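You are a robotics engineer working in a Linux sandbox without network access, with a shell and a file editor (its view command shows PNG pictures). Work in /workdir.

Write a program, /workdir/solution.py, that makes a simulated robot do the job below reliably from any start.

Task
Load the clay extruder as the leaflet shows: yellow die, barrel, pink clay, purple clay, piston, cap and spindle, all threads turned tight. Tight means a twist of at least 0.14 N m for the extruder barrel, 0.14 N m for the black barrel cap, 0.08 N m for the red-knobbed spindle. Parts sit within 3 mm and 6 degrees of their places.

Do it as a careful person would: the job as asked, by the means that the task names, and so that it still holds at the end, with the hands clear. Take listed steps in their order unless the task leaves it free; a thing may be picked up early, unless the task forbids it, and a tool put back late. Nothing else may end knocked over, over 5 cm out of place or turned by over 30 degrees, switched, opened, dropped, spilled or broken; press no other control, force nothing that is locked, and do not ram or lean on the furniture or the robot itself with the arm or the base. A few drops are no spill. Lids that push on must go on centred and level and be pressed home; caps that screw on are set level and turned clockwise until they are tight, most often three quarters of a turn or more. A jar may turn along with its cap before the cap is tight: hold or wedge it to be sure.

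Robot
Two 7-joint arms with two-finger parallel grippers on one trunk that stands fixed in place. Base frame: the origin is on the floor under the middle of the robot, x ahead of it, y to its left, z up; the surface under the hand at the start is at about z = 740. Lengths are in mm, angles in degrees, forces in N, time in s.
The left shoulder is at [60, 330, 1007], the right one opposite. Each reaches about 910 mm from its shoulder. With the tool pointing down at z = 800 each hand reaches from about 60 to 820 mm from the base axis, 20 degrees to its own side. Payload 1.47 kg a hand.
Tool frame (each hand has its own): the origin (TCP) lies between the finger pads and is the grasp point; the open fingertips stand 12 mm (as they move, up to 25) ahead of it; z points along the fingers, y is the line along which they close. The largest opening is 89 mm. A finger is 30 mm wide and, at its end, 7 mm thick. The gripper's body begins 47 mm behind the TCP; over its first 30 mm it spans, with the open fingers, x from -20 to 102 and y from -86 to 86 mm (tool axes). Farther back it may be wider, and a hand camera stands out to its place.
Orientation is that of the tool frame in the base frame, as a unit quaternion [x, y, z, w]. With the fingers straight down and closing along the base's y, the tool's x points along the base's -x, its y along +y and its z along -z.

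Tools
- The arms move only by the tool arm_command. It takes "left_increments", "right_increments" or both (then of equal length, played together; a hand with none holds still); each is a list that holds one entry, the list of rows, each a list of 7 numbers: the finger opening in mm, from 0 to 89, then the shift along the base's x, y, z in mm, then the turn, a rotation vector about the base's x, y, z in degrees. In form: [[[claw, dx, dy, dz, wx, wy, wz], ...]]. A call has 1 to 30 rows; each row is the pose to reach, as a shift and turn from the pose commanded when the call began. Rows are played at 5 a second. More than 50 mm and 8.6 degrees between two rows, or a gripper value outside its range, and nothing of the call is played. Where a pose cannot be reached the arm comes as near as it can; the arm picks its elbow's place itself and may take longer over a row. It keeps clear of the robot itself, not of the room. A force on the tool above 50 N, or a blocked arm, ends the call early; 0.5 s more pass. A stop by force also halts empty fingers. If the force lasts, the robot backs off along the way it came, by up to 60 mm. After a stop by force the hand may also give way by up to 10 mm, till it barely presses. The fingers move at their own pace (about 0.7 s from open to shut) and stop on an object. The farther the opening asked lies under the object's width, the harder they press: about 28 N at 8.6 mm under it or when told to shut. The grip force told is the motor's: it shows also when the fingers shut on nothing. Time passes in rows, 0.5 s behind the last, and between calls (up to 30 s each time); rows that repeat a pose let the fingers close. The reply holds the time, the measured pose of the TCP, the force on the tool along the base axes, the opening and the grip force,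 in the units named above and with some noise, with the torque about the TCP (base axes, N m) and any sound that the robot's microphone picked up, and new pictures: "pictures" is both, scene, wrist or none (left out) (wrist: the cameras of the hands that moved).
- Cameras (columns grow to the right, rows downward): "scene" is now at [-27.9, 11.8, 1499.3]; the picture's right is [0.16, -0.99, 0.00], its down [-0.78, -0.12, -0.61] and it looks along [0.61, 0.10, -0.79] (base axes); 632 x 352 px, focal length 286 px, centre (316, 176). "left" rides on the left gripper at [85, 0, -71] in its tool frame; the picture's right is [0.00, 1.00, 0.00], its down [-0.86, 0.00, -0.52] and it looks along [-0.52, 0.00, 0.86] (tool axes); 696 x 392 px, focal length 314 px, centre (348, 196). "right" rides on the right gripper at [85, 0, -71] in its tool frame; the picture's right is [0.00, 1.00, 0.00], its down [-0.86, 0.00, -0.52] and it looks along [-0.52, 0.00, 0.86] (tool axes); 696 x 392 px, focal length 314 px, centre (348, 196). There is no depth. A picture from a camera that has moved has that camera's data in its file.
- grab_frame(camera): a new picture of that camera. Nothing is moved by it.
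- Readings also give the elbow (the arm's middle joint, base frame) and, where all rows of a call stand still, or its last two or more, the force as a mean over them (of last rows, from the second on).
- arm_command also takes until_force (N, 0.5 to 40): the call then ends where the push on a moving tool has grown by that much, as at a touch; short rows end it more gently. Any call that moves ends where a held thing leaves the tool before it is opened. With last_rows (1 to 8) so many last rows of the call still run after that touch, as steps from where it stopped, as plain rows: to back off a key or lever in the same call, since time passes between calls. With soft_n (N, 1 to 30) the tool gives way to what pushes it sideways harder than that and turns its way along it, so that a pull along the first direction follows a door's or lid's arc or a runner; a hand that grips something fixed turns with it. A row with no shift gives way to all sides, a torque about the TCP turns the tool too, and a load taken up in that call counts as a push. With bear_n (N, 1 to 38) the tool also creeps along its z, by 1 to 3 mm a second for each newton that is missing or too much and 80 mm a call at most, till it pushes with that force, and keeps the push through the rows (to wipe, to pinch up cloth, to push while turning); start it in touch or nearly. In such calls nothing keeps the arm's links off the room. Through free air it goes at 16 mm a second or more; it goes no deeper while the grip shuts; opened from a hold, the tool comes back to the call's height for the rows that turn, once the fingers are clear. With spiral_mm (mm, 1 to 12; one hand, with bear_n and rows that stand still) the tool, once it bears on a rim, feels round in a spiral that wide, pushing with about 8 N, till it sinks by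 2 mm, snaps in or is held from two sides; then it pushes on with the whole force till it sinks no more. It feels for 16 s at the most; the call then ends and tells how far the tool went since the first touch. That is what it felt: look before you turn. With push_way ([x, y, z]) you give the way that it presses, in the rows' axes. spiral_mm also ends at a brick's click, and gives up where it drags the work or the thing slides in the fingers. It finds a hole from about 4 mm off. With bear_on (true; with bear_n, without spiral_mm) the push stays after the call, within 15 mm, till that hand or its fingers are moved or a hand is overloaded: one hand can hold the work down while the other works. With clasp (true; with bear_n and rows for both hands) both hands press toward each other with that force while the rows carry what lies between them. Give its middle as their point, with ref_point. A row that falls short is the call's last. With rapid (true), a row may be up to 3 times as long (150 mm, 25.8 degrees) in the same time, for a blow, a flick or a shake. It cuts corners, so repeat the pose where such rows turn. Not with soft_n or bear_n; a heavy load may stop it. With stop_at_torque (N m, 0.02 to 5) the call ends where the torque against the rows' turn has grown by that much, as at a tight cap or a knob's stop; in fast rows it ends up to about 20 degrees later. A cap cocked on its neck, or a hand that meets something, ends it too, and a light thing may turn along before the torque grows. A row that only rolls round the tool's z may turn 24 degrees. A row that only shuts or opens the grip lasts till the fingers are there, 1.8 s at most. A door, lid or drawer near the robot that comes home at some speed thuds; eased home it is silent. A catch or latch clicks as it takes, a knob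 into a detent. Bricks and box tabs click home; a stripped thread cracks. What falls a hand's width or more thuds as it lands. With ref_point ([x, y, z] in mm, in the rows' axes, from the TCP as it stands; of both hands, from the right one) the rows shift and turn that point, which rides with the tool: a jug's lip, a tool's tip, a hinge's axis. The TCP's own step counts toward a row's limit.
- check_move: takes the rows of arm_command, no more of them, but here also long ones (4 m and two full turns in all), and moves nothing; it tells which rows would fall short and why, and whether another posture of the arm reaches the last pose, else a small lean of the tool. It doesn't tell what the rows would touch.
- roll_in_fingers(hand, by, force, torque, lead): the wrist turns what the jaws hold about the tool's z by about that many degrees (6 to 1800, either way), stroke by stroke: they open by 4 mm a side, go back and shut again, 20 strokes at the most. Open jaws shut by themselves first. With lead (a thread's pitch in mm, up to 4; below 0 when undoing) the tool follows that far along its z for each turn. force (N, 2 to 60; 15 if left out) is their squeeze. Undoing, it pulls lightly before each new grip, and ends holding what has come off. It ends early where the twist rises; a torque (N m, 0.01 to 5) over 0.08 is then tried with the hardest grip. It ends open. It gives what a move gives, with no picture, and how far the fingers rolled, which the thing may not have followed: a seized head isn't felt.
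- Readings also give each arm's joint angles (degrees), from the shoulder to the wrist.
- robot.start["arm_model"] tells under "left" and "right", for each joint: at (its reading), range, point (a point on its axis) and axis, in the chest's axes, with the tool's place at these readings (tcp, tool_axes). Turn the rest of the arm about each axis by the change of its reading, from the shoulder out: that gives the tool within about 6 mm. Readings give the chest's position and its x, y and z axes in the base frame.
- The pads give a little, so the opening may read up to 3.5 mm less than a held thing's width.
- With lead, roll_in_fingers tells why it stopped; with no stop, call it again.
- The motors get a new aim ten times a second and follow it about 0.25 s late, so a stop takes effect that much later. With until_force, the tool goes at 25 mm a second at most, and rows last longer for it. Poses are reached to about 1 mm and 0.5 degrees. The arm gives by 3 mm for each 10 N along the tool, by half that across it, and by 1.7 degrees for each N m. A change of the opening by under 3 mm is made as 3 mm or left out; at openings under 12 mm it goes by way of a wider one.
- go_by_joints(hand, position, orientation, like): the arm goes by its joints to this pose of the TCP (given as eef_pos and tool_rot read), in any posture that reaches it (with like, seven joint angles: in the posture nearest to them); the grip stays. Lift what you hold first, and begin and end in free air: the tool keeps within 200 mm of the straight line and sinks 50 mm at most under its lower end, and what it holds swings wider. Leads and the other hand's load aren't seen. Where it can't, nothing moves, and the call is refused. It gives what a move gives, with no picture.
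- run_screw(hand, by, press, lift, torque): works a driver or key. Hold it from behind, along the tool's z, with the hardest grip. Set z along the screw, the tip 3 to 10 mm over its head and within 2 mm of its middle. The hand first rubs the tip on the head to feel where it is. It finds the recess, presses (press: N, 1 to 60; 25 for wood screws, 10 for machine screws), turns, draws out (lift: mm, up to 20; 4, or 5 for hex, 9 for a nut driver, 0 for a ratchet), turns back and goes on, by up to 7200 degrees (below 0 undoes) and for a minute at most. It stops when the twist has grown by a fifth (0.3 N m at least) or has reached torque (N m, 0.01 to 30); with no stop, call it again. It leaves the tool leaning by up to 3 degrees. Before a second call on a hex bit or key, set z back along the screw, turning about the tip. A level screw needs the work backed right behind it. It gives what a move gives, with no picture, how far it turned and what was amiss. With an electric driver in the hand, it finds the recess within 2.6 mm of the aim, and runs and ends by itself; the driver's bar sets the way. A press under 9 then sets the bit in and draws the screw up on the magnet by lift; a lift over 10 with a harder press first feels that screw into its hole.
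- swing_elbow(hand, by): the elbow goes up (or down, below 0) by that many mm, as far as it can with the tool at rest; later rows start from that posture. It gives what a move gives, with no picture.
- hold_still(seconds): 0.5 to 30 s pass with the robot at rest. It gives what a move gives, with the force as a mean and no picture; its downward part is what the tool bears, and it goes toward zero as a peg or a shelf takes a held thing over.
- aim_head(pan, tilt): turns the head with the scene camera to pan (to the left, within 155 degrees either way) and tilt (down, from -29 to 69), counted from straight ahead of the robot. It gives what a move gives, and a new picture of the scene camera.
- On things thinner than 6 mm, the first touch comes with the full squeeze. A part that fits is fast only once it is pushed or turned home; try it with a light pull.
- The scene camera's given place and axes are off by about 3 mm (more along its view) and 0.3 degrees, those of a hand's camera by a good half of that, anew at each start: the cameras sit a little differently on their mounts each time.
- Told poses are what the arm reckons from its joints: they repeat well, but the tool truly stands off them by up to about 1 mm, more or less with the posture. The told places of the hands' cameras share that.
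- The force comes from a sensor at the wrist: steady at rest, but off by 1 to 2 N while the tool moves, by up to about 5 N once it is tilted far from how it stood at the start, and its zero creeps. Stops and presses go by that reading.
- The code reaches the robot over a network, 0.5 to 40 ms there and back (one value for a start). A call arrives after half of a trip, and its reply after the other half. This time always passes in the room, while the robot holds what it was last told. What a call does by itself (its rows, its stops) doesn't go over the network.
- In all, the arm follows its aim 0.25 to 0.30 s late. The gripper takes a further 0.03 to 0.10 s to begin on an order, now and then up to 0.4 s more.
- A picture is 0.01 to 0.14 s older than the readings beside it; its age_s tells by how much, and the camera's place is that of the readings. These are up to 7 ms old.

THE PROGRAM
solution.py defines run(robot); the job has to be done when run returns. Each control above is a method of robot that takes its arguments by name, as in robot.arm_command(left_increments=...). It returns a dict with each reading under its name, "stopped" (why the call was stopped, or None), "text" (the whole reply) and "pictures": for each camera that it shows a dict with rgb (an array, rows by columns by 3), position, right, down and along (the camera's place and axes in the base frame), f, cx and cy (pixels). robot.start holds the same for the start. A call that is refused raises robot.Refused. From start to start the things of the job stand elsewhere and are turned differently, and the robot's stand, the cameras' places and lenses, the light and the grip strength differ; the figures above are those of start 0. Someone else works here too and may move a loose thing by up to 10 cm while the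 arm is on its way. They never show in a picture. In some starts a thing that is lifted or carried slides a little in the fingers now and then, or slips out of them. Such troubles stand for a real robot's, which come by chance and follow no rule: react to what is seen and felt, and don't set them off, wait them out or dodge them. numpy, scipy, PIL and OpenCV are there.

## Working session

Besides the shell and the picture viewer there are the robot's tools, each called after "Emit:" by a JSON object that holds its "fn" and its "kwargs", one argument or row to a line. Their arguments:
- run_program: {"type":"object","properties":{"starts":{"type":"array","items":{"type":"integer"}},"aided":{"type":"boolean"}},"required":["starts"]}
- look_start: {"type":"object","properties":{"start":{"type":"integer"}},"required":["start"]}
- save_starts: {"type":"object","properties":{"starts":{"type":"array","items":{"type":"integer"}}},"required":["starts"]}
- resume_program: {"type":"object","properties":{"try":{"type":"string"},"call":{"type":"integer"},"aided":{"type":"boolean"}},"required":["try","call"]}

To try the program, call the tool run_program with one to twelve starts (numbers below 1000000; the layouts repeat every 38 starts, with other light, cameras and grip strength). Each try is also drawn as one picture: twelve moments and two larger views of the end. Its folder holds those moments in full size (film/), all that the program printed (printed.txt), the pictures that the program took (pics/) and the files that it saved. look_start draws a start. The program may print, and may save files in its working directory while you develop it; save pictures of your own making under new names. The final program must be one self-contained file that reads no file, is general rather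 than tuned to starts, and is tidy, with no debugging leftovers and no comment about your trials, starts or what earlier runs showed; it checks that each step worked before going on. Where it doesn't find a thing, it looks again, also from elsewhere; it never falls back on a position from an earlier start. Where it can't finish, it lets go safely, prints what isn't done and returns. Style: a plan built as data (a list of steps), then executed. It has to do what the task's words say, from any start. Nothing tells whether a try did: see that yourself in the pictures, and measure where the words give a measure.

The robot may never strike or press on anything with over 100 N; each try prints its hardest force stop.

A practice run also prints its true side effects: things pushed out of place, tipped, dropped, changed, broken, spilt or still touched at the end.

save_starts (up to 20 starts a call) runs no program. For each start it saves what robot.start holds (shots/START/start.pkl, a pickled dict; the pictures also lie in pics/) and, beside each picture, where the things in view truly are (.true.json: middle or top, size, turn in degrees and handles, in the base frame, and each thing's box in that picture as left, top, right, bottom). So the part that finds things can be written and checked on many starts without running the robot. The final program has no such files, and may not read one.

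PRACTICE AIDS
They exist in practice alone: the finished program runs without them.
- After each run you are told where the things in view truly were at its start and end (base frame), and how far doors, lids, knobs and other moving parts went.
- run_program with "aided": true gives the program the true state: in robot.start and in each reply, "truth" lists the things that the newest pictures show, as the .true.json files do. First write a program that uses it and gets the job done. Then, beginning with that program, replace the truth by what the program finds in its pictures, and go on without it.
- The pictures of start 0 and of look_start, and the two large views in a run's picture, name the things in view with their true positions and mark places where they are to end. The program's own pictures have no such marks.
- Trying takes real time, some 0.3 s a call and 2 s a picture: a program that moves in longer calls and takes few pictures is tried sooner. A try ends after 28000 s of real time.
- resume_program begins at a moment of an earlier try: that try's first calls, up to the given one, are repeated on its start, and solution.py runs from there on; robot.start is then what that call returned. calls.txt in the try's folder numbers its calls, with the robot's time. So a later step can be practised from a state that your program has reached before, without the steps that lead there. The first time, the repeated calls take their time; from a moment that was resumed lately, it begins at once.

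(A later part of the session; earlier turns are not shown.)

Emit:
{"fn": "run_program", "kwargs": {
  "starts": [76,80,81,83,86,94,95,102],
  "aided": true
}}

```text
start 76: the program ran to its end; ended at 1322 s after 542 calls; force stops 0; side effects: none; picture: runs/032_start76/film.png
truly, at the start (base frame, mm): yellow hair die middle [697.0, 182.0, 754.0], turned 118.0 degrees; pink clay slug middle [479.0, 169.0, 760.0], turned -135.0 degrees; purple clay slug middle [418.0, 139.0, 751.0], turned -155.0 degrees; brass piston middle [487.0, -95.0, 757.0], turned 167.0 degrees; extruder barrel middle [755.0, 132.0, 765.0], turned 45.0 degrees; black barrel cap middle [471.0, 106.0, 758.0], turned 99.0 degrees; red-knobbed spindle middle [742.0, -125.0, 755.0], turned 160.0 degrees; extruder stand middle [581.0, 100.0, 783.0], turned -90.0 degrees; brown work board middle [595.0, 100.0, 759.0], turned -90.0 degrees
truly, at the end (base frame, mm): extruder barrel middle [574.0, 100.0, 847.0], turned 60.0 degrees; black barrel cap middle [574.0, 100.0, 888.0], turned -131.0 degrees; red-knobbed spindle middle [574.0, 100.0, 920.0], turned 15.0 degrees; green rope die middle [640.0, 255.0, 754.0], turned -90.0 degrees; clay doughnut middle [540.0, 680.0, 749.0], turned 90.0 degrees; red ribbon die middle [695.0, 285.0, 754.0], turned -90.0 degrees
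Loaded: yellow die.
Setback: there is no place to lay the barrel down.
Setback: there is no place to lay the barrel down.
Setback: the right hand has no place to look from.
Loaded: barrel.
Loaded: pink clay.
Loaded: purple clay.
Loaded: piston.
Loaded: cap.
Loaded: spindle.

start 80: the program ran to its end; ended at 1173 s after 502 calls; force stops 0; side effects: none; picture: runs/032_start80/film.png
truly, at the start (base frame, mm): yellow hair die middle [593.0, 227.0, 754.0], turned 39.0 degrees; pink clay slug middle [473.0, 94.0, 760.0], turned 75.0 degrees; purple clay slug middle [530.0, -154.0, 760.0], turned 60.0 degrees; brass piston middle [423.0, 207.0, 750.0], turned 88.0 degrees; extruder barrel middle [722.0, 151.0, 768.0], turned 58.0 degrees; black barrel cap middle [462.0, 152.0, 758.0], turned -117.0 degrees; red-knobbed spindle middle [640.0, -209.0, 756.0], turned -59.0 degrees; green rope die middle [640.0, 255.0, 754.0], turned -90.0 degrees; extruder stand middle [581.0, 100.0, 783.0], turned -90.0 degrees; brown work board middle [595.0, 100.0, 759.0], turned -90.0 degrees; red ribbon die middle [695.0, 285.0, 754.0], turned -90.0 degrees
truly, at the end (base frame, mm): extruder barrel middle [575.0, 100.0, 847.0], turned 122.0 degrees; black barrel cap middle [575.0, 100.0, 888.0], turned -174.0 degrees; red-knobbed spindle middle [575.0, 100.0, 920.0], turned 57.0 degrees; green rope die middle [640.0, 255.0, 754.0], turned -90.0 degrees; clay doughnut middle [540.0, 680.0, 749.0], turned 90.0 degrees; red ribbon die middle [695.0, 285.0, 754.0], turned -90.0 degrees
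Loaded: yellow die.
Loaded: barrel.
Loaded: pink clay.
Setback: the purple clay is no longer where it was.
Loaded: purple clay.
Setback: the piston does not go home.
Loaded: piston.
Loaded: cap.
Loaded: spindle.

start 81: the program ran to its end; ended at 555 s after 239 calls; force stops 0; side effects: none; picture: runs/032_start81/film.png
truly, at the start (base frame, mm): yellow hair die middle [751.0, 111.0, 751.0], turned 44.0 degrees; pink clay slug middle [479.0, -189.0, 760.0], turned 126.0 degrees; purple clay slug middle [450.0, -132.0, 760.0], turned 29.0 degrees; brass piston middle [458.0, -42.0, 757.0], turned 4.0 degrees; extruder barrel middle [727.0, -279.0, 768.0], turned -37.0 degrees; black barrel cap middle [469.0, 10.0, 758.0], turned 21.0 degrees; red-knobbed spindle middle [580.0, -294.0, 760.0], turned 62.0 degrees; green rope die middle [640.0, 105.0, 754.0], turned -90.0 degrees; extruder stand middle [581.0, -50.0, 783.0], turned -90.0 degrees; brown work board middle [595.0, -50.0, 759.0], turned -90.0 degrees; red ribbon die middle [695.0, 135.0, 754.0], turned -90.0 degrees
truly, at the end (base frame, mm): pink clay slug middle [575.0, -51.0, 836.0], turned 47.0 degrees; purple clay slug middle [450.0, -132.0, 760.0], turned 29.0 degrees; brass piston middle [458.0, -42.0, 757.0], turned 4.0 degrees; extruder barrel middle [575.0, -50.0, 847.0], turned -134.0 degrees; red-knobbed spindle middle [580.0, -294.0, 760.0], turned 62.0 degrees; extruder stand middle [581.0, -50.0, 783.0], turned -90.0 degrees; brown work board middle [595.0, -50.0, 759.0], turned -90.0 degrees; green rope die middle [640.0, 105.0, 754.0], turned -90.0 degrees; red ribbon die middle [695.0, 135.0, 754.0], turned -90.0 degrees; extruder leaflet middle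 [886.0, 16.0, 873.0], turned -89.0 degrees
Loaded: yellow die.
Setback: the barrel slipped out of the fingers.
Loaded: barrel.
Setback: the pink clay is no longer where it was.
Setback: the left arm did not arrive (stopped in row 12 (left hand): the force on the tool changed by as much as was asked (hand on the other arm); the commanded pose now lies on the row's line, as far along as the tool got).
Setback: the left arm did not arrive (out of reach).
Setback: the left arm has no clear way there.
Setback: the left arm has no clear way there.
Setback: the left arm has no clear way there.
Setback: the left arm has no clear way there.
Setback: the left arm has no clear way there.
Setback: the left arm has no clear way there.
Setback: the left arm has no clear way there.
Setback: the left arm has no clear way there.
Setback: the left arm has no clear way there.
Giving up: the pink clay could not be loaded. Not done: pink clay, purple clay, piston, cap, spindle.
The arms are not parked: the left arm has no clear way there.

start 83: the program ran to its end; ended at 816 s after 381 calls; force stops 0; side effects: none; picture: runs/032_start83/film.png
truly, at the start (base frame, mm): yellow hair die middle [720.0, 30.0, 754.0], turned -8.0 degrees; pink clay slug middle [501.0, -188.0, 760.0], turned -116.0 degrees; purple clay slug middle [503.0, -95.0, 760.0], turned -94.0 degrees; brass piston middle [455.0, -209.0, 757.0], turned 60.0 degrees; extruder barrel middle [694.0, -137.0, 768.0], turned 2.0 degrees; black barrel cap middle [429.0, -136.0, 754.0], turned -178.0 degrees; red-knobbed spindle middle [604.0, -344.0, 760.0], turned -72.0 degrees; green rope die middle [640.0, 55.0, 754.0], turned -90.0 degrees; extruder stand middle [581.0, -100.0, 783.0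], turned -90.0 degrees; brown work board middle [595.0, -100.0, 759.0], turned -90.0 degrees; red ribbon die middle [695.0, 85.0, 754.0], turned -90.0 degrees
truly, at the end (base frame, mm): yellow hair die middle [720.0, 30.0, 754.0], turned -8.0 degrees; pink clay slug middle [576.0, -99.0, 844.0], turned -9.0 degrees; purple clay slug middle [503.0, -95.0, 760.0], turned -94.0 degrees; extruder barrel middle [575.0, -100.0, 847.0], turned -70.0 degrees; black barrel cap middle [429.0, -136.0, 754.0], turned -178.0 degrees; red-knobbed spindle middle [604.0, -344.0, 760.0], turned -72.0 degrees; extruder stand middle [581.0, -100.0, 783.0], turned -90.0 degrees; brown work board middle [595.0, -100.0, 759.0], turned -90.0 degrees; green rope die middle [640.0, 55.0, 754.0], turned -90.0 degrees; red ribbon die middle [695.0, 85.0, 754.0], turned -90.0 degrees; extruder leaflet middle [878.0, -88.0, 873.0], turned -94.0 degrees
Setback: the yellow die does not sit right.
Setback: the yellow die is nowhere to be seen.
Setback: the yellow die does not sit right.
Loaded: yellow die.
Loaded: barrel.
Setback: the left arm has no clear way there.
Setback: the left arm has no clear way there.
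Setback: the left arm has no clear way there.
Setback: the left arm has no clear way there.
Setback: the left arm has no clear way there.
Setback: the left arm has no clear way there.
Setback: the left arm has no clear way there.
Setback: the left arm has no clear way there.
Setback: the left arm has no clear way there.
Setback: the left arm has no clear way there.
Setback: the left arm has no clear way there.
Setback: the left arm has no clear way there.
Giving up: the pink clay could not be loaded. Not done: pink clay, purple clay, piston, cap, spindle.
The arms are not parked: the left arm has no clear way there.

start 86: the program ran to its end; ended at 887 s after 222 calls; force stops 0; side effects: none; picture: runs/032_start86/film.png
truly, at the start (base frame, mm): yellow hair die middle [744.0, 144.0, 754.0], turned -158.0 degrees; pink clay slug middle [463.0, -150.0, 760.0], turned -137.0 degrees; purple clay slug middle [456.0, 41.0, 760.0], turned -38.0 degrees; brass piston middle [502.0, 161.0, 757.0], turned -143.0 degrees; extruder barrel middle [616.0, -140.0, 768.0], turned 36.0 degrees; black barrel cap middle [430.0, 201.0, 754.0], turned 82.0 degrees; red-knobbed spindle middle [610.0, -206.0, 760.0], turned -60.0 degrees; extruder stand middle [581.0, 50.0, 783.0], turned -90.0 degrees; green rope die middle [640.0, 205.0, 754.0], turned -90.0 degrees; brown work board middle [595.0, 50.0, 759.0], turned -90.0 degrees; red ribbon die middle [695.0, 235.0, 754.0], turned -90.0 degrees
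truly, at the end (base frame, mm): yellow hair die middle [585.0, -32.0, 766.0], turned -37.0 degrees; pink clay slug middle [463.0, -150.0, 760.0], turned -137.0 degrees; purple clay slug middle [456.0, 41.0, 760.0], turned -38.0 degrees; brass piston middle [502.0, 161.0, 757.0], turned -143.0 degrees; extruder barrel middle [616.0, -140.0, 768.0], turned 36.0 degrees; black barrel cap middle [430.0, 201.0, 754.0], turned 82.0 degrees; red-knobbed spindle middle [610.0, -206.0, 760.0], turned -60.0 degrees; clay doughnut middle [540.0, 630.0, 749.0], turned 90.0 degrees; green rope die middle [640.0, 205.0, 754.0], turned -90.0 degrees; charm tin middle [550.0, 720.0, 750.0], turned -100.0 degrees
Setback: the left arm did not arrive (stopped in row 26 (left hand): the force on the tool changed by as much as was asked; the commanded pose now lies on the row's line, as far along as the tool got).
Setback: the left arm did not arrive (stopped in row 26 (left hand): the force on the tool changed by as much as was asked; the commanded pose now lies on the row's line, as far along as the tool got).
Setback: the left arm did not arrive (stopped in row 26 (left hand): the force on the tool changed by as much as was asked; the commanded pose now lies on the row's line, as far along as the tool got).
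Setback: the fingers met something on the way to the yellow die.
Setback: the yellow die is no longer where it was.
Setback: the fingers met something on the way to the yellow die.
Setback: the yellow die is no longer where it was.
Setback: the yellow die is no longer where it was.
Setback: the left arm did not arrive (stopped in row 26 (left hand): the force on the tool changed by as much as was asked; the commanded pose now lies on the row's line, as far along as the tool got).
Setback: the fingers met something on the way to the yellow die.
Setback: the fingers met something on the way to the yellow die.
Setback: the right arm did not arrive (stopped in row 4 (right hand): the force on the tool changed by as much as was asked; the commanded pose now lies on the row's line, as far along as the tool got).
Giving up: the yellow die could not be loaded. Not done: yellow die, barrel, pink clay, purple clay, piston, cap, spindle.

start 94: the program ran to its end; ended at 1223 s after 515 calls; force stops 0; side effects: none; picture: runs/032_start94/film.png
truly, at the start (base frame, mm): yellow hair die middle [613.0, 150.0, 754.0], turned 28.0 degrees; pink clay slug middle [416.0, 137.0, 749.0], turned 79.0 degrees; purple clay slug middle [501.0, -128.0, 760.0], turned 10.0 degrees; brass piston middle [452.0, 73.0, 757.0], turned 173.0 degrees; extruder barrel middle [722.0, 4.0, 768.0], turned 121.0 degrees; black barrel cap middle [507.0, 297.0, 758.0], turned 167.0 degrees; red-knobbed spindle middle [559.0, -240.0, 755.0], turned 120.0 degrees; extruder stand middle [581.0, 50.0, 783.0], turned -90.0 degrees; brown work board middle [595.0, 50.0, 759.0], turned -90.0 degrees; green rope die middle [640.0, 205.0, 754.0], turned -90.0 degrees
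truly, at the end (base frame, mm): extruder barrel middle [575.0, 50.0, 847.0], turned 145.0 degrees; black barrel cap middle [575.0, 50.0, 888.0], turned -30.0 degrees; red-knobbed spindle middle [575.0, 50.0, 920.0], turned 61.0 degrees; clay doughnut middle [540.0, 630.0, 749.0], turned 90.0 degrees; green rope die middle [640.0, 205.0, 754.0], turned -90.0 degrees; charm tin middle [550.0, 720.0, 750.0], turned -100.0 degrees
Setback: the yellow die does not sit right.
Setback: the yellow die does not sit right.
Loaded: yellow die.
Loaded: barrel.
Loaded: pink clay.
Loaded: purple clay.
Loaded: piston.
Loaded: cap.
Loaded: spindle.

start 95: the program ran to its end; ended at 1182 s after 466 calls; force stops 0; side effects: none; picture: runs/032_start95/film.png
truly, at the start (base frame, mm): yellow hair die middle [607.0, 204.0, 754.0], turned 25.0 degrees; pink clay slug middle [420.0, -69.0, 749.0], turned -80.0 degrees; purple clay slug middle [521.0, -91.0, 760.0], turned -105.0 degrees; brass piston middle [419.0, 133.0, 748.0], turned 152.0 degrees; extruder barrel middle [777.0, 116.0, 759.0], turned -7.0 degrees; black barrel cap middle [505.0, 242.0, 758.0], turned 37.0 degrees; red-knobbed spindle middle [561.0, -264.0, 760.0], turned -114.0 degrees; extruder stand middle [581.0, 0.0, 783.0], turned -90.0 degrees; brown work board middle [595.0, 0.0, 759.0], turned -90.0 degrees; green rope die middle [640.0, 155.0, 754.0], turned -90.0 degrees; red ribbon die middle [695.0, 185.0, 754.0], turned -90.0 degrees
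truly, at the end (base frame, mm): extruder barrel middle [575.0, 0.0, 847.0], turned -140.0 degrees; black barrel cap middle [575.0, 0.0, 888.0], turned -115.0 degrees; red-knobbed spindle middle [575.0, 0.0, 920.0], turned 49.0 degrees; clay doughnut middle [540.0, 580.0, 749.0], turned 90.0 degrees; charm tin middle [550.0, 670.0, 750.0], turned -100.0 degrees
Setback: the right arm has no clear way there.
Loaded: yellow die.
Loaded: barrel.
Loaded: pink clay.
Loaded: purple clay.
Loaded: piston.
Setback: the right arm has no clear way there.
Loaded: cap.
Loaded: spindle.

start 102: the program ran to its end; ended at 1213 s after 513 calls; force stops 0; side effects: none; picture: runs/032_start102/film.png
truly, at the start (base frame, mm): yellow hair die middle [728.0, 131.0, 754.0], turned -56.0 degrees; pink clay slug middle [543.0, 300.0, 760.0], turned 61.0 degrees; purple clay slug middle [523.0, 11.0, 760.0], turned 64.0 degrees; brass piston middle [469.0, 127.0, 748.0], turned -131.0 degrees; extruder barrel middle [671.0, 48.0, 768.0], turned -130.0 degrees; black barrel cap middle [523.0, 245.0, 758.0], turned 114.0 degrees; red-knobbed spindle middle [768.0, -136.0, 758.0], turned -113.0 degrees; extruder stand middle [631.0, 150.0, 783.0], turned -90.0 degrees; brown work board middle [645.0, 150.0, 759.0], turned -90.0 degrees; green rope die middle [690.0, 305.0, 754.0], turned -90.0 degrees; red ribbon die middle [745.0, 335.0, 754.0], turned -90.0 degrees
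truly, at the end (base frame, mm): extruder barrel middle [625.0, 150.0, 847.0], turned 126.0 degrees; black barrel cap middle [625.0, 150.0, 888.0], turned -95.0 degrees; red-knobbed spindle middle [625.0, 150.0, 920.0], turned 65.0 degrees; green rope die middle [690.0, 305.0, 754.0], turned -90.0 degrees
Setback: the right arm has no clear way there.
Setback: the right arm has no clear way there.
Loaded: yellow die.
Loaded: barrel.
Loaded: pink clay.
Loaded: purple clay.
Setback: the piston is no longer where it was.
Loaded: piston.
Loaded: cap.
Loaded: spindle.
```

```bash
df -h /workdir | tail -1
```

```text
/dev/vda        252G  3.0G   79G   4% /
```

```bash
cd /workdir; cp solution.py old/sol_032.py
grep -v '^\S* \S* \S*       ' runs/032_start83/log.txt | cut -c1-250 | head -70
```

```text
[0 0s cpu0] ==== STEP 0 yellow die
[26 40s cpu11] survey {'yellow die': '0.49', 'barrel': '0.69', 'pink clay': '0.91', 'purple clay': '0.94', 'piston': '0.70', 'cap': '0.88', 'spindle': '0.78', 'green die': '0.85', 'red die': '0.85'} stand [575.7 -99.2 817. ] t0.0 leaf [786.1 -80.5 74
[34 68s cpu12] locate yellow die [ 453.6 -209.5  754.6] t0.0 q0.60 true ([720.0, 30.0, 754.0], 0) lost []
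[34 68s cpu19] grasp True right c129 lean0 pit0 w24 o16 h[ 0.   0.  24.2]
[38 82s cpu20]    stand-off q0.43 [ 0.7 -1.   0. ]
[41 90s cpu20] picked yellow die w 19.7 22.4 hold [-0.2  0.2 24.4] [  0.1  -0.2 -57.3]
[54 117s cpu22]    fits 0.74 0.69 0.36 0.72 0.61 0.73 0.68
[54 117s cpu22] watch [ 579.3 -102.2  830.9] t0.1 true ([720.0, 30.0, 754.0], 0) hold [ 4.7  0.5 26.1] [  0.   -0.2 -57.3] stand [575.4 -99.1 817. ] q0.66 ([581.0, -100.0, 783.0], 0)
[56 120s cpu22] enter True [ 0.4 -0.4 -0.4]
[69 140s cpu23]    fits 0.41 0.41 0.30 0.31 0.17 0.32
[69 140s cpu23] inspect None None true ([720.0, 30.0, 754.0], 0) stand [574.7 -98.8 817. ] q0.67 shares 
[73 147s cpu24]    fits 0.40 0.37 0.34 0.33 0.20 0.29
[73 147s cpu24] inspect None None true ([720.0, 30.0, 754.0], 0) stand [575.1 -98.7 817.1] q0.58 shares 
[97 185s cpu32] survey {'yellow die': '0.46', 'barrel': '0.84', 'pink clay': '1.06', 'purple clay': '1.06', 'piston': '0.83', 'cap': '1.03', 'spindle': '0.91', 'green die': '0.93', 'red die': '0.97'} stand [575.5 -98.4 817. ] t0.0 leaf [786.1 -80.5 7
[129 247s cpu39] survey {'yellow die': '0.50', 'barrel': '0.79', 'pink clay': '1.06', 'purple clay': '1.09', 'piston': '0.86', 'cap': '1.05', 'spindle': '0.91', 'green die': '1.01', 'red die': '0.95'} stand [575.1 -99.2 817. ] t0.0 leaf [785.2 -80.7 
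[229 422s cpu66] FAILED in survey the yellow die is nowhere to be seen
[229 422s cpu66] FAILED in locate the yellow die is nowhere to be seen
[237 446s cpu67]    fits 0.50 0.48 0.52 0.43 0.42 0.46
[237 446s cpu67] inspect None [ 575.7 -100.9  817.3] t19.4 true ([720.0, 30.0, 754.0], 0) stand [ 575.8 -100.   817. ] q0.73 shares 
[237 446s cpu85] grasp True right c472 lean4 pit15 w24 o16 h[-2.1 -0.  25.3]
[237 446s cpu334] grasp False right c419 lean4 pit15 w24 o16 h[-2.1 -0.  25.3]
[243 487s cpu334]    stand-off q0.67 [2. 3. 0.]
[246 494s cpu334] picked yellow die w 23.1 21.9 hold [-1.2 -0.2 26.7] [ 14.7   0.3 -55.4]
[255 516s cpu336]    fits 0.64 0.54 0.32 0.59 0.55 0.49 0.51
[255 516s cpu336] watch [ 574.2 -100.4  834. ] t0.0 true ([720.0, 30.0, 754.0], 0) hold [-2.4 -0.3 25.2] [ 14.7   0.3 -55.4] stand [575.5 -98.7 817. ] q0.64 ([581.0, -100.0, 783.0], 0)
[257 519s cpu336] enter True [0.2 0.5 0.4]
[271 542s cpu337]    fits 0.40 0.44 0.39 0.40 0.27 0.36
[271 542s cpu337] inspect None None true ([720.0, 30.0, 754.0], 0) stand [574.7 -99.2 816.9] q0.74 shares 
[278 551s cpu338]    fits 0.73 0.73 0.60 0.52 0.57 0.45
[278 551s cpu338] inspect -1.9865257183447511 [575.3 -97.5 817. ] t2.5 true ([720.0, 30.0, 754.0], 0) stand [574.6 -98.6 816.9] q0.67 shares 
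[278 551s cpu338] ==== STEP 1 barrel
[284 560s cpu340] locate barrel [ 694.9 -137.1  768.5] t95.9 q0.96 true ([694.0, -137.0, 768.0], 96) lost []
[284 560s cpu341] grasp True right c110 lean6 pit90 w29 o16 h[-0.1  0.  17.2]
[289 570s cpu341]    stand-off q0.71 [-0.9  0.3  0. ]
[292 577s cpu341] picked barrel w 28.9 21.9 hold [-0.2 -0.5 17.6] [57.3  0.1  0.2]
[303 602s cpu342]    fits 0.67 0.44 0.45 0.63 0.64 0.25 0.25
[303 602s cpu342] watch [574.4 -97.8 877.6] t0.3 true ([575.0, -99.0, 877.0], 0) hold [ 1.  -0.5 18.3] [57.3 -0.3  0.2] stand [575.3 -98.7 817. ] q0.58 ([581.0, -100.0, 783.0], 0)
[305 607s cpu342] enter True [-0.6  0.1  0.9]
[318 626s cpu343]    fits 0.53 0.53 0.17 0.29 0.33 0.27
[318 626s cpu343] inspect 7.004911188392384 [ 575.5 -100.5  854. ] t0.2 true ([575.0, -100.0, 853.0], 0) stand [ 575.6 -100.   817. ] q0.75 shares 
[328 708s cpu344]    roll ['fingers rolled: 900.0', 'strokes: 7']
[329 719s cpu344]    roll ['fingers rolled: 1.0', 'strokes: 2', 'stopped: the twist at the wrist rose to the torque asked for']
[337 731s cpu344] tighten True
[347 750s cpu345]    fits 0.51 0.51 0.18 0.23 0.25 0.20
[347 750s cpu345] inspect 1.2384601931619272 [ 575.9 -100.4  848.2] t0.2 true ([575.0, -100.0, 847.0], 0) stand [576.1 -99.9 817. ] q0.77 shares 
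[347 750s cpu345] ==== STEP 2 pink clay
[354 761s cpu346] locate pink clay [ 501.5 -187.5  761.1] t0.5 q1.04 true ([501.0, -188.0, 760.0], 0) lost []
[354 761s cpu348] grasp True right c40 lean0 pit0 w19 o16 h[ 0.  -0.  22.6]
[359 772s cpu348]    stand-off q0.92 [ 0.5  0.4 -0. ]
[362 780s cpu348] picked pink clay w 18.7 21.4 hold [ 0.1  0.1 22.2] [  0.   -0.  -57.3]
[374 801s cpu350]    fits 0.88 0.83 0.40 0.80 0.81 0.82 0.81
[374 801s cpu350] watch [ 576.5 -100.   908.7] t0.1 true ([576.0, -100.0, 909.0], 1) hold [ 0.2  0.3 23.8] [  0.   -0.  -57.3] stand [575.8 -99.5 817.3] q0.65 ([581.0, -100.0, 783.0], 0)
[376 805s cpu350] enter True [-0.1  0.1 -1.4]
[376 805s cpu350] FAILED in insert the left arm has no clear way there
[377 807s cpu352] FAILED in lay_down the left arm has no clear way there
[381 816s cpu352] FAILED in inspect the left arm has no clear way there
[381 816s cpu353] FAILED in inspect the left arm has no clear way there
[381 816s cpu353] FAILED in inspect the left arm has no clear way there
[381 816s cpu354] FAILED in inspect the left arm has no clear way there
[381 816s cpu355] FAILED in inspect the left arm has no clear way there
[381 816s cpu355] FAILED in inspect the left arm has no clear way there
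[381 816s cpu356] FAILED in inspect the left arm has no clear way there
[381 816s cpu356] FAILED in inspect the left arm has no clear way there
[381 816s cpu357] FAILED in inspect the left arm has no clear way there
[381 816s cpu357] FAILED in inspect the left arm has no clear way there
[381 816s cpu358] FAILED in inspect the left arm has no clear way there
```

```bash
cd /workdir && cut -c1-220 runs/032_start86/log.txt | head -50
```

```text
[0 0s cpu1] ==== STEP 0 yellow die
[26 39s cpu10] survey {'yellow die': '0.84', 'barrel': '0.55', 'pink clay': '0.57', 'purple clay': '0.76', 'piston': '0.74', 'cap': '0.75', 'spindle': '0.68', 'green die': '0.76', 'red die': '0.90'} stand [865.2 -81.5 81
[36 68s cpu12] locate yellow die [743.8 144.1 754.9] t0.0 q1.04 true ([744.0, 144.0, 754.0], 0) lost []
[36 68s cpu14] grasp NONE True
[36 68s cpu86] grasp False left c176 lean0 pit0 w24 o16 h[ 0.  0. 22.]
[41 106s cpu86]    stand-off q0.97 [0.8 1.  0. ]
[44 114s cpu86] picked yellow die w 23.2 20.3 hold [-0.4  0.4 22.2] [  0.1  -0.1 -57.3]
[48 121s cpu87]       stop lay_down arm_command stopped in row 6 (left hand): the force on the tool changed by as much as was asked; the c
[59 147s cpu88] locate yellow die [584.6 -33.2 761. ] t89.9 q0.65 true ([585.0, -32.0, 766.0], 0) lost []
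[59 147s cpu93] grasp NONE True
[59 147s cpu287] grasp False left c430 lean15 pit75 w24 o16 h[-15.   -0.   23.9]
[66 199s cpu288]       stop travel arm_command stopped in row 26 (left hand): the force on the tool changed by as much as was asked; the 
[66 199s cpu288] FAILED in pick the left arm did not arrive (stopped in row 26 (left hand): the force on the tool changed by as much as was asked; the commanded pose now lies on the row's line, as far along as the tool g
[74 221s cpu289] locate yellow die [583.  -33.9 760.9] t90.1 q0.63 true ([585.0, -32.0, 766.0], 0) lost []
[74 221s cpu294] grasp NONE True
[74 221s cpu473] grasp False left c434 lean15 pit75 w24 o16 h[-15.    0.   23.9]
[80 271s cpu473]       stop travel arm_command stopped in row 26 (left hand): the force on the tool changed by as much as was asked; the 
[80 271s cpu473] FAILED in pick the left arm did not arrive (stopped in row 26 (left hand): the force on the tool changed by as much as was asked; the commanded pose now lies on the row's line, as far along as the tool g
[89 295s cpu474] locate yellow die [582.9 -33.2 760.9] t88.9 q0.68 true ([585.0, -32.0, 766.0], 0) lost []
[89 295s cpu479] grasp NONE True
[89 295s cpu667] grasp False left c442 lean14 pit75 w24 o16 h[-15.    0.   23.9]
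[95 344s cpu667]       stop travel arm_command stopped in row 26 (left hand): the force on the tool changed by as much as was asked; the 
[95 344s cpu667] FAILED in pick the left arm did not arrive (stopped in row 26 (left hand): the force on the tool changed by as much as was asked; the commanded pose now lies on the row's line, as far along as the tool g
[104 367s cpu668] locate yellow die [583.1 -37.9 754.7] t0.0 q0.63 true ([585.0, -32.0, 766.0], 0) lost []
[104 367s cpu670] grasp NONE True
[104 367s cpu722] grasp False left c141 lean0 pit0 w24 o16 h[-0.  0. 22.]
[111 415s cpu722]    stand-off q0.42 [ 0.5 -0.4  0. ]
[112 418s cpu722]       stop pick arm_command stopped in row 12 (left hand): the force on the tool changed by as much as was asked; the 
[112 418s cpu722] FAILED in pick the fingers met something on the way to the yellow die
[122 443s cpu723] locate yellow die [584.6 -33.2 761. ] t89.0 q0.67 true ([585.0, -32.0, 766.0], 0) lost []
[122 443s cpu728] grasp NONE True
[122 443s cpu906] grasp False left c439 lean14 pit75 w24 o16 h[-15.   -0.   23.9]
[128 491s cpu907]    stand-off q0.10 [ 0.1 -4.   0. ]
[128 491s cpu907] FAILED in pick the yellow die is no longer where it was
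[137 514s cpu908] locate yellow die [586.3 -36.7 754.7] t0.0 q0.65 true ([585.0, -32.0, 766.0], 0) lost []
[137 514s cpu910] grasp NONE True
[137 514s cpu958] grasp False right c135 lean0 pit0 w24 o16 h[ 0.  0. 22.]
[142 550s cpu958]    stand-off q0.32 [-2.9  0.8  0. ]
[143 554s cpu958]       stop pick arm_command stopped in row 12 (right hand): the force on the tool changed by as much as was asked; the
[143 554s cpu958] FAILED in pick the fingers met something on the way to the yellow die
[151 566s cpu959] locate yellow die [586.4 -37.2 754.6] t0.0 q0.66 true ([585.0, -32.0, 766.0], 0) lost []
[151 566s cpu960] grasp NONE True
[151 566s cpu1004] grasp False right c134 lean0 pit0 w24 o16 h[ 0.  0. 22.]
[156 603s cpu1005]    stand-off q0.45 [-4.4 -0.8  0. ]
[156 603s cpu1005] FAILED in pick the yellow die is no longer where it was
[163 614s cpu1005] locate yellow die [586.3 -37.1 754.6] t0.0 q0.66 true ([585.0, -32.0, 766.0], 0) lost []
[163 614s cpu1007] grasp NONE True
[163 614s cpu1054] grasp False right c135 lean0 pit0 w24 o16 h[ 0.  0. 22.]
[168 651s cpu1054]    stand-off q0.41 [-6.4  0.9  0. ]
[168 651s cpu1054] FAILED in pick the yellow die is no longer where it was
```

View /workdir/runs/032_start86/film.png

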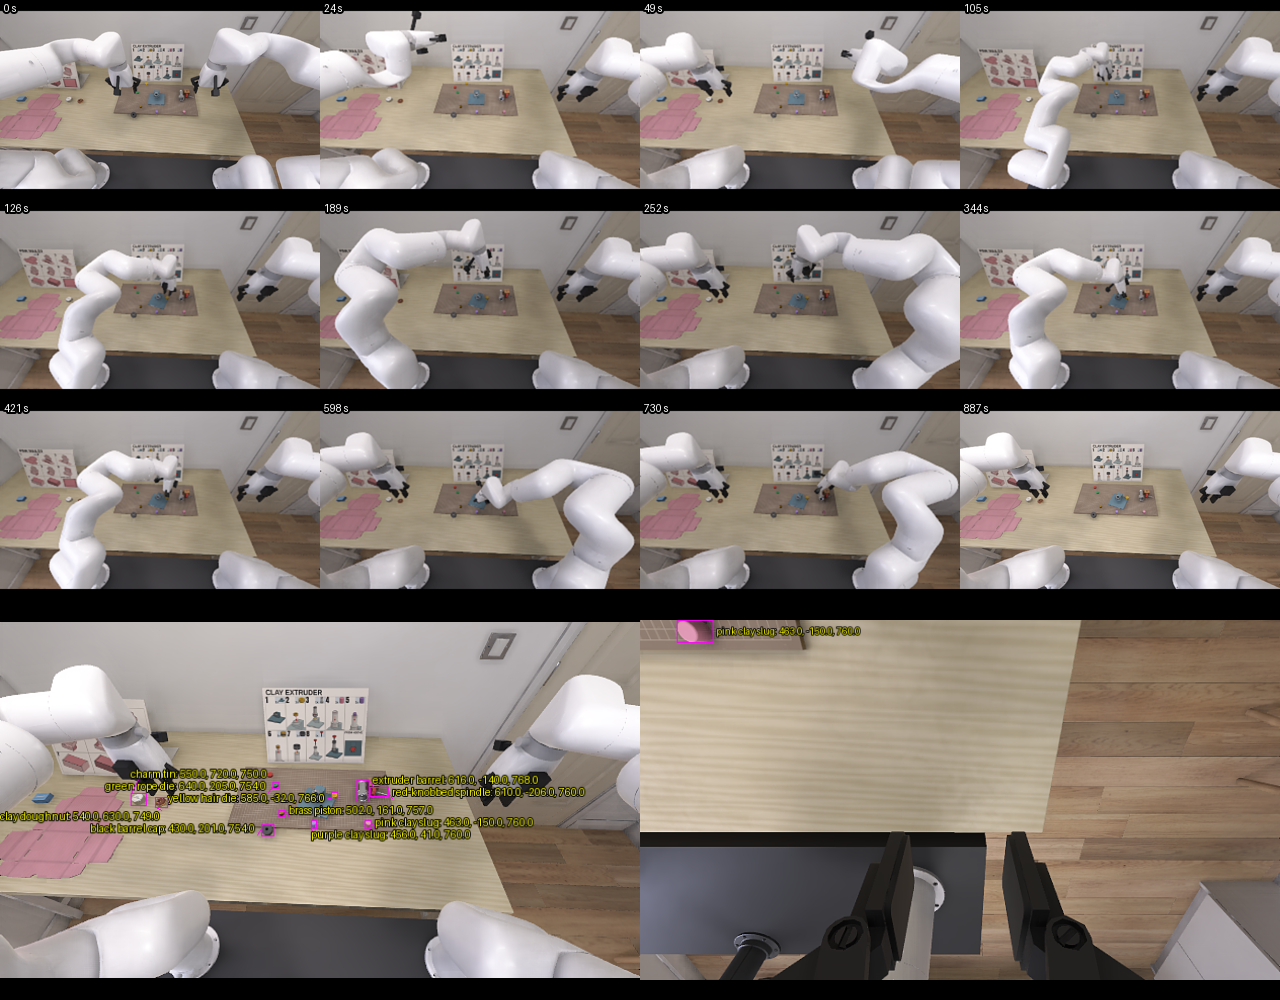

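```bash
cd /workdir && wc -l src/*.py dev/*.py && ls runs
```

```text
    96 src/a_geometry.py
   121 src/b1_models.py
   208 src/b2_vision.py
   249 src/b3_scene.py
   330 src/c_arm.py
   149 src/d_plan.py
   337 src/e_job.py
    78 dev/base.py
    13 dev/cam1.py
    17 dev/cam2.py
    51 dev/cam3.py
    34 dev/col.py
    22 dev/crops.py
    97 dev/dbg.py
    32 dev/dims.py
    28 dev/e1.py
    14 dev/e10.py
    15 dev/e11.py
    17 dev/e12.py
    34 dev/e13.py
    15 dev/e14.py
    14 dev/e15.py
     9 dev/e16.py
    19 dev/e17.py
    28 dev/e2.py
    33 dev/e3.py
    18 dev/e4.py
    27 dev/e5.py
    12 dev/e6.py
    14 dev/e7.py
    16 dev/e8.py
    21 dev/e9.py
    30 dev/f1.py
    18 dev/f2.py
    22 dev/kin.py
    43 dev/lib.py
    31 dev/p1.py
     6 dev/s1.py
    14 dev/s2.py
    28 dev/s3.py
    13 dev/s4.py
    20 dev/s5.py
     7 dev/s6.py
    18 dev/s7.py
     8 dev/sheet.py
     7 dev/show.py
     7 dev/sub.py
    10 dev/t.py
    64 dev/x0.py
  2514 total
003_start5
004_start3
005_start35
006_start19
006_start5
007_start0
007_start11
007_start17
007_start20
007_start24
007_start25
007_start33
007_start36
007_start4
007_start9
008_start35
009_start37
010_start37
011_start37
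012_start37
013_start37
014_start37
015_start37
016_start37
017_start37
018_start37
019_start37
020_start37
021_start37
022_start37
023_start37
024_start37
025_start37
026_start37
027_start38
027_start39
027_start40
027_start41
027_start42
027_start43
027_start44
027_start45
027_start46
027_start47
027_start48
027_start49
028_start75
029_start75
030_start75
031_start75
032_start102
032_start76
032_start80
032_start81
032_start83
032_start86
032_start94
032_start95
```

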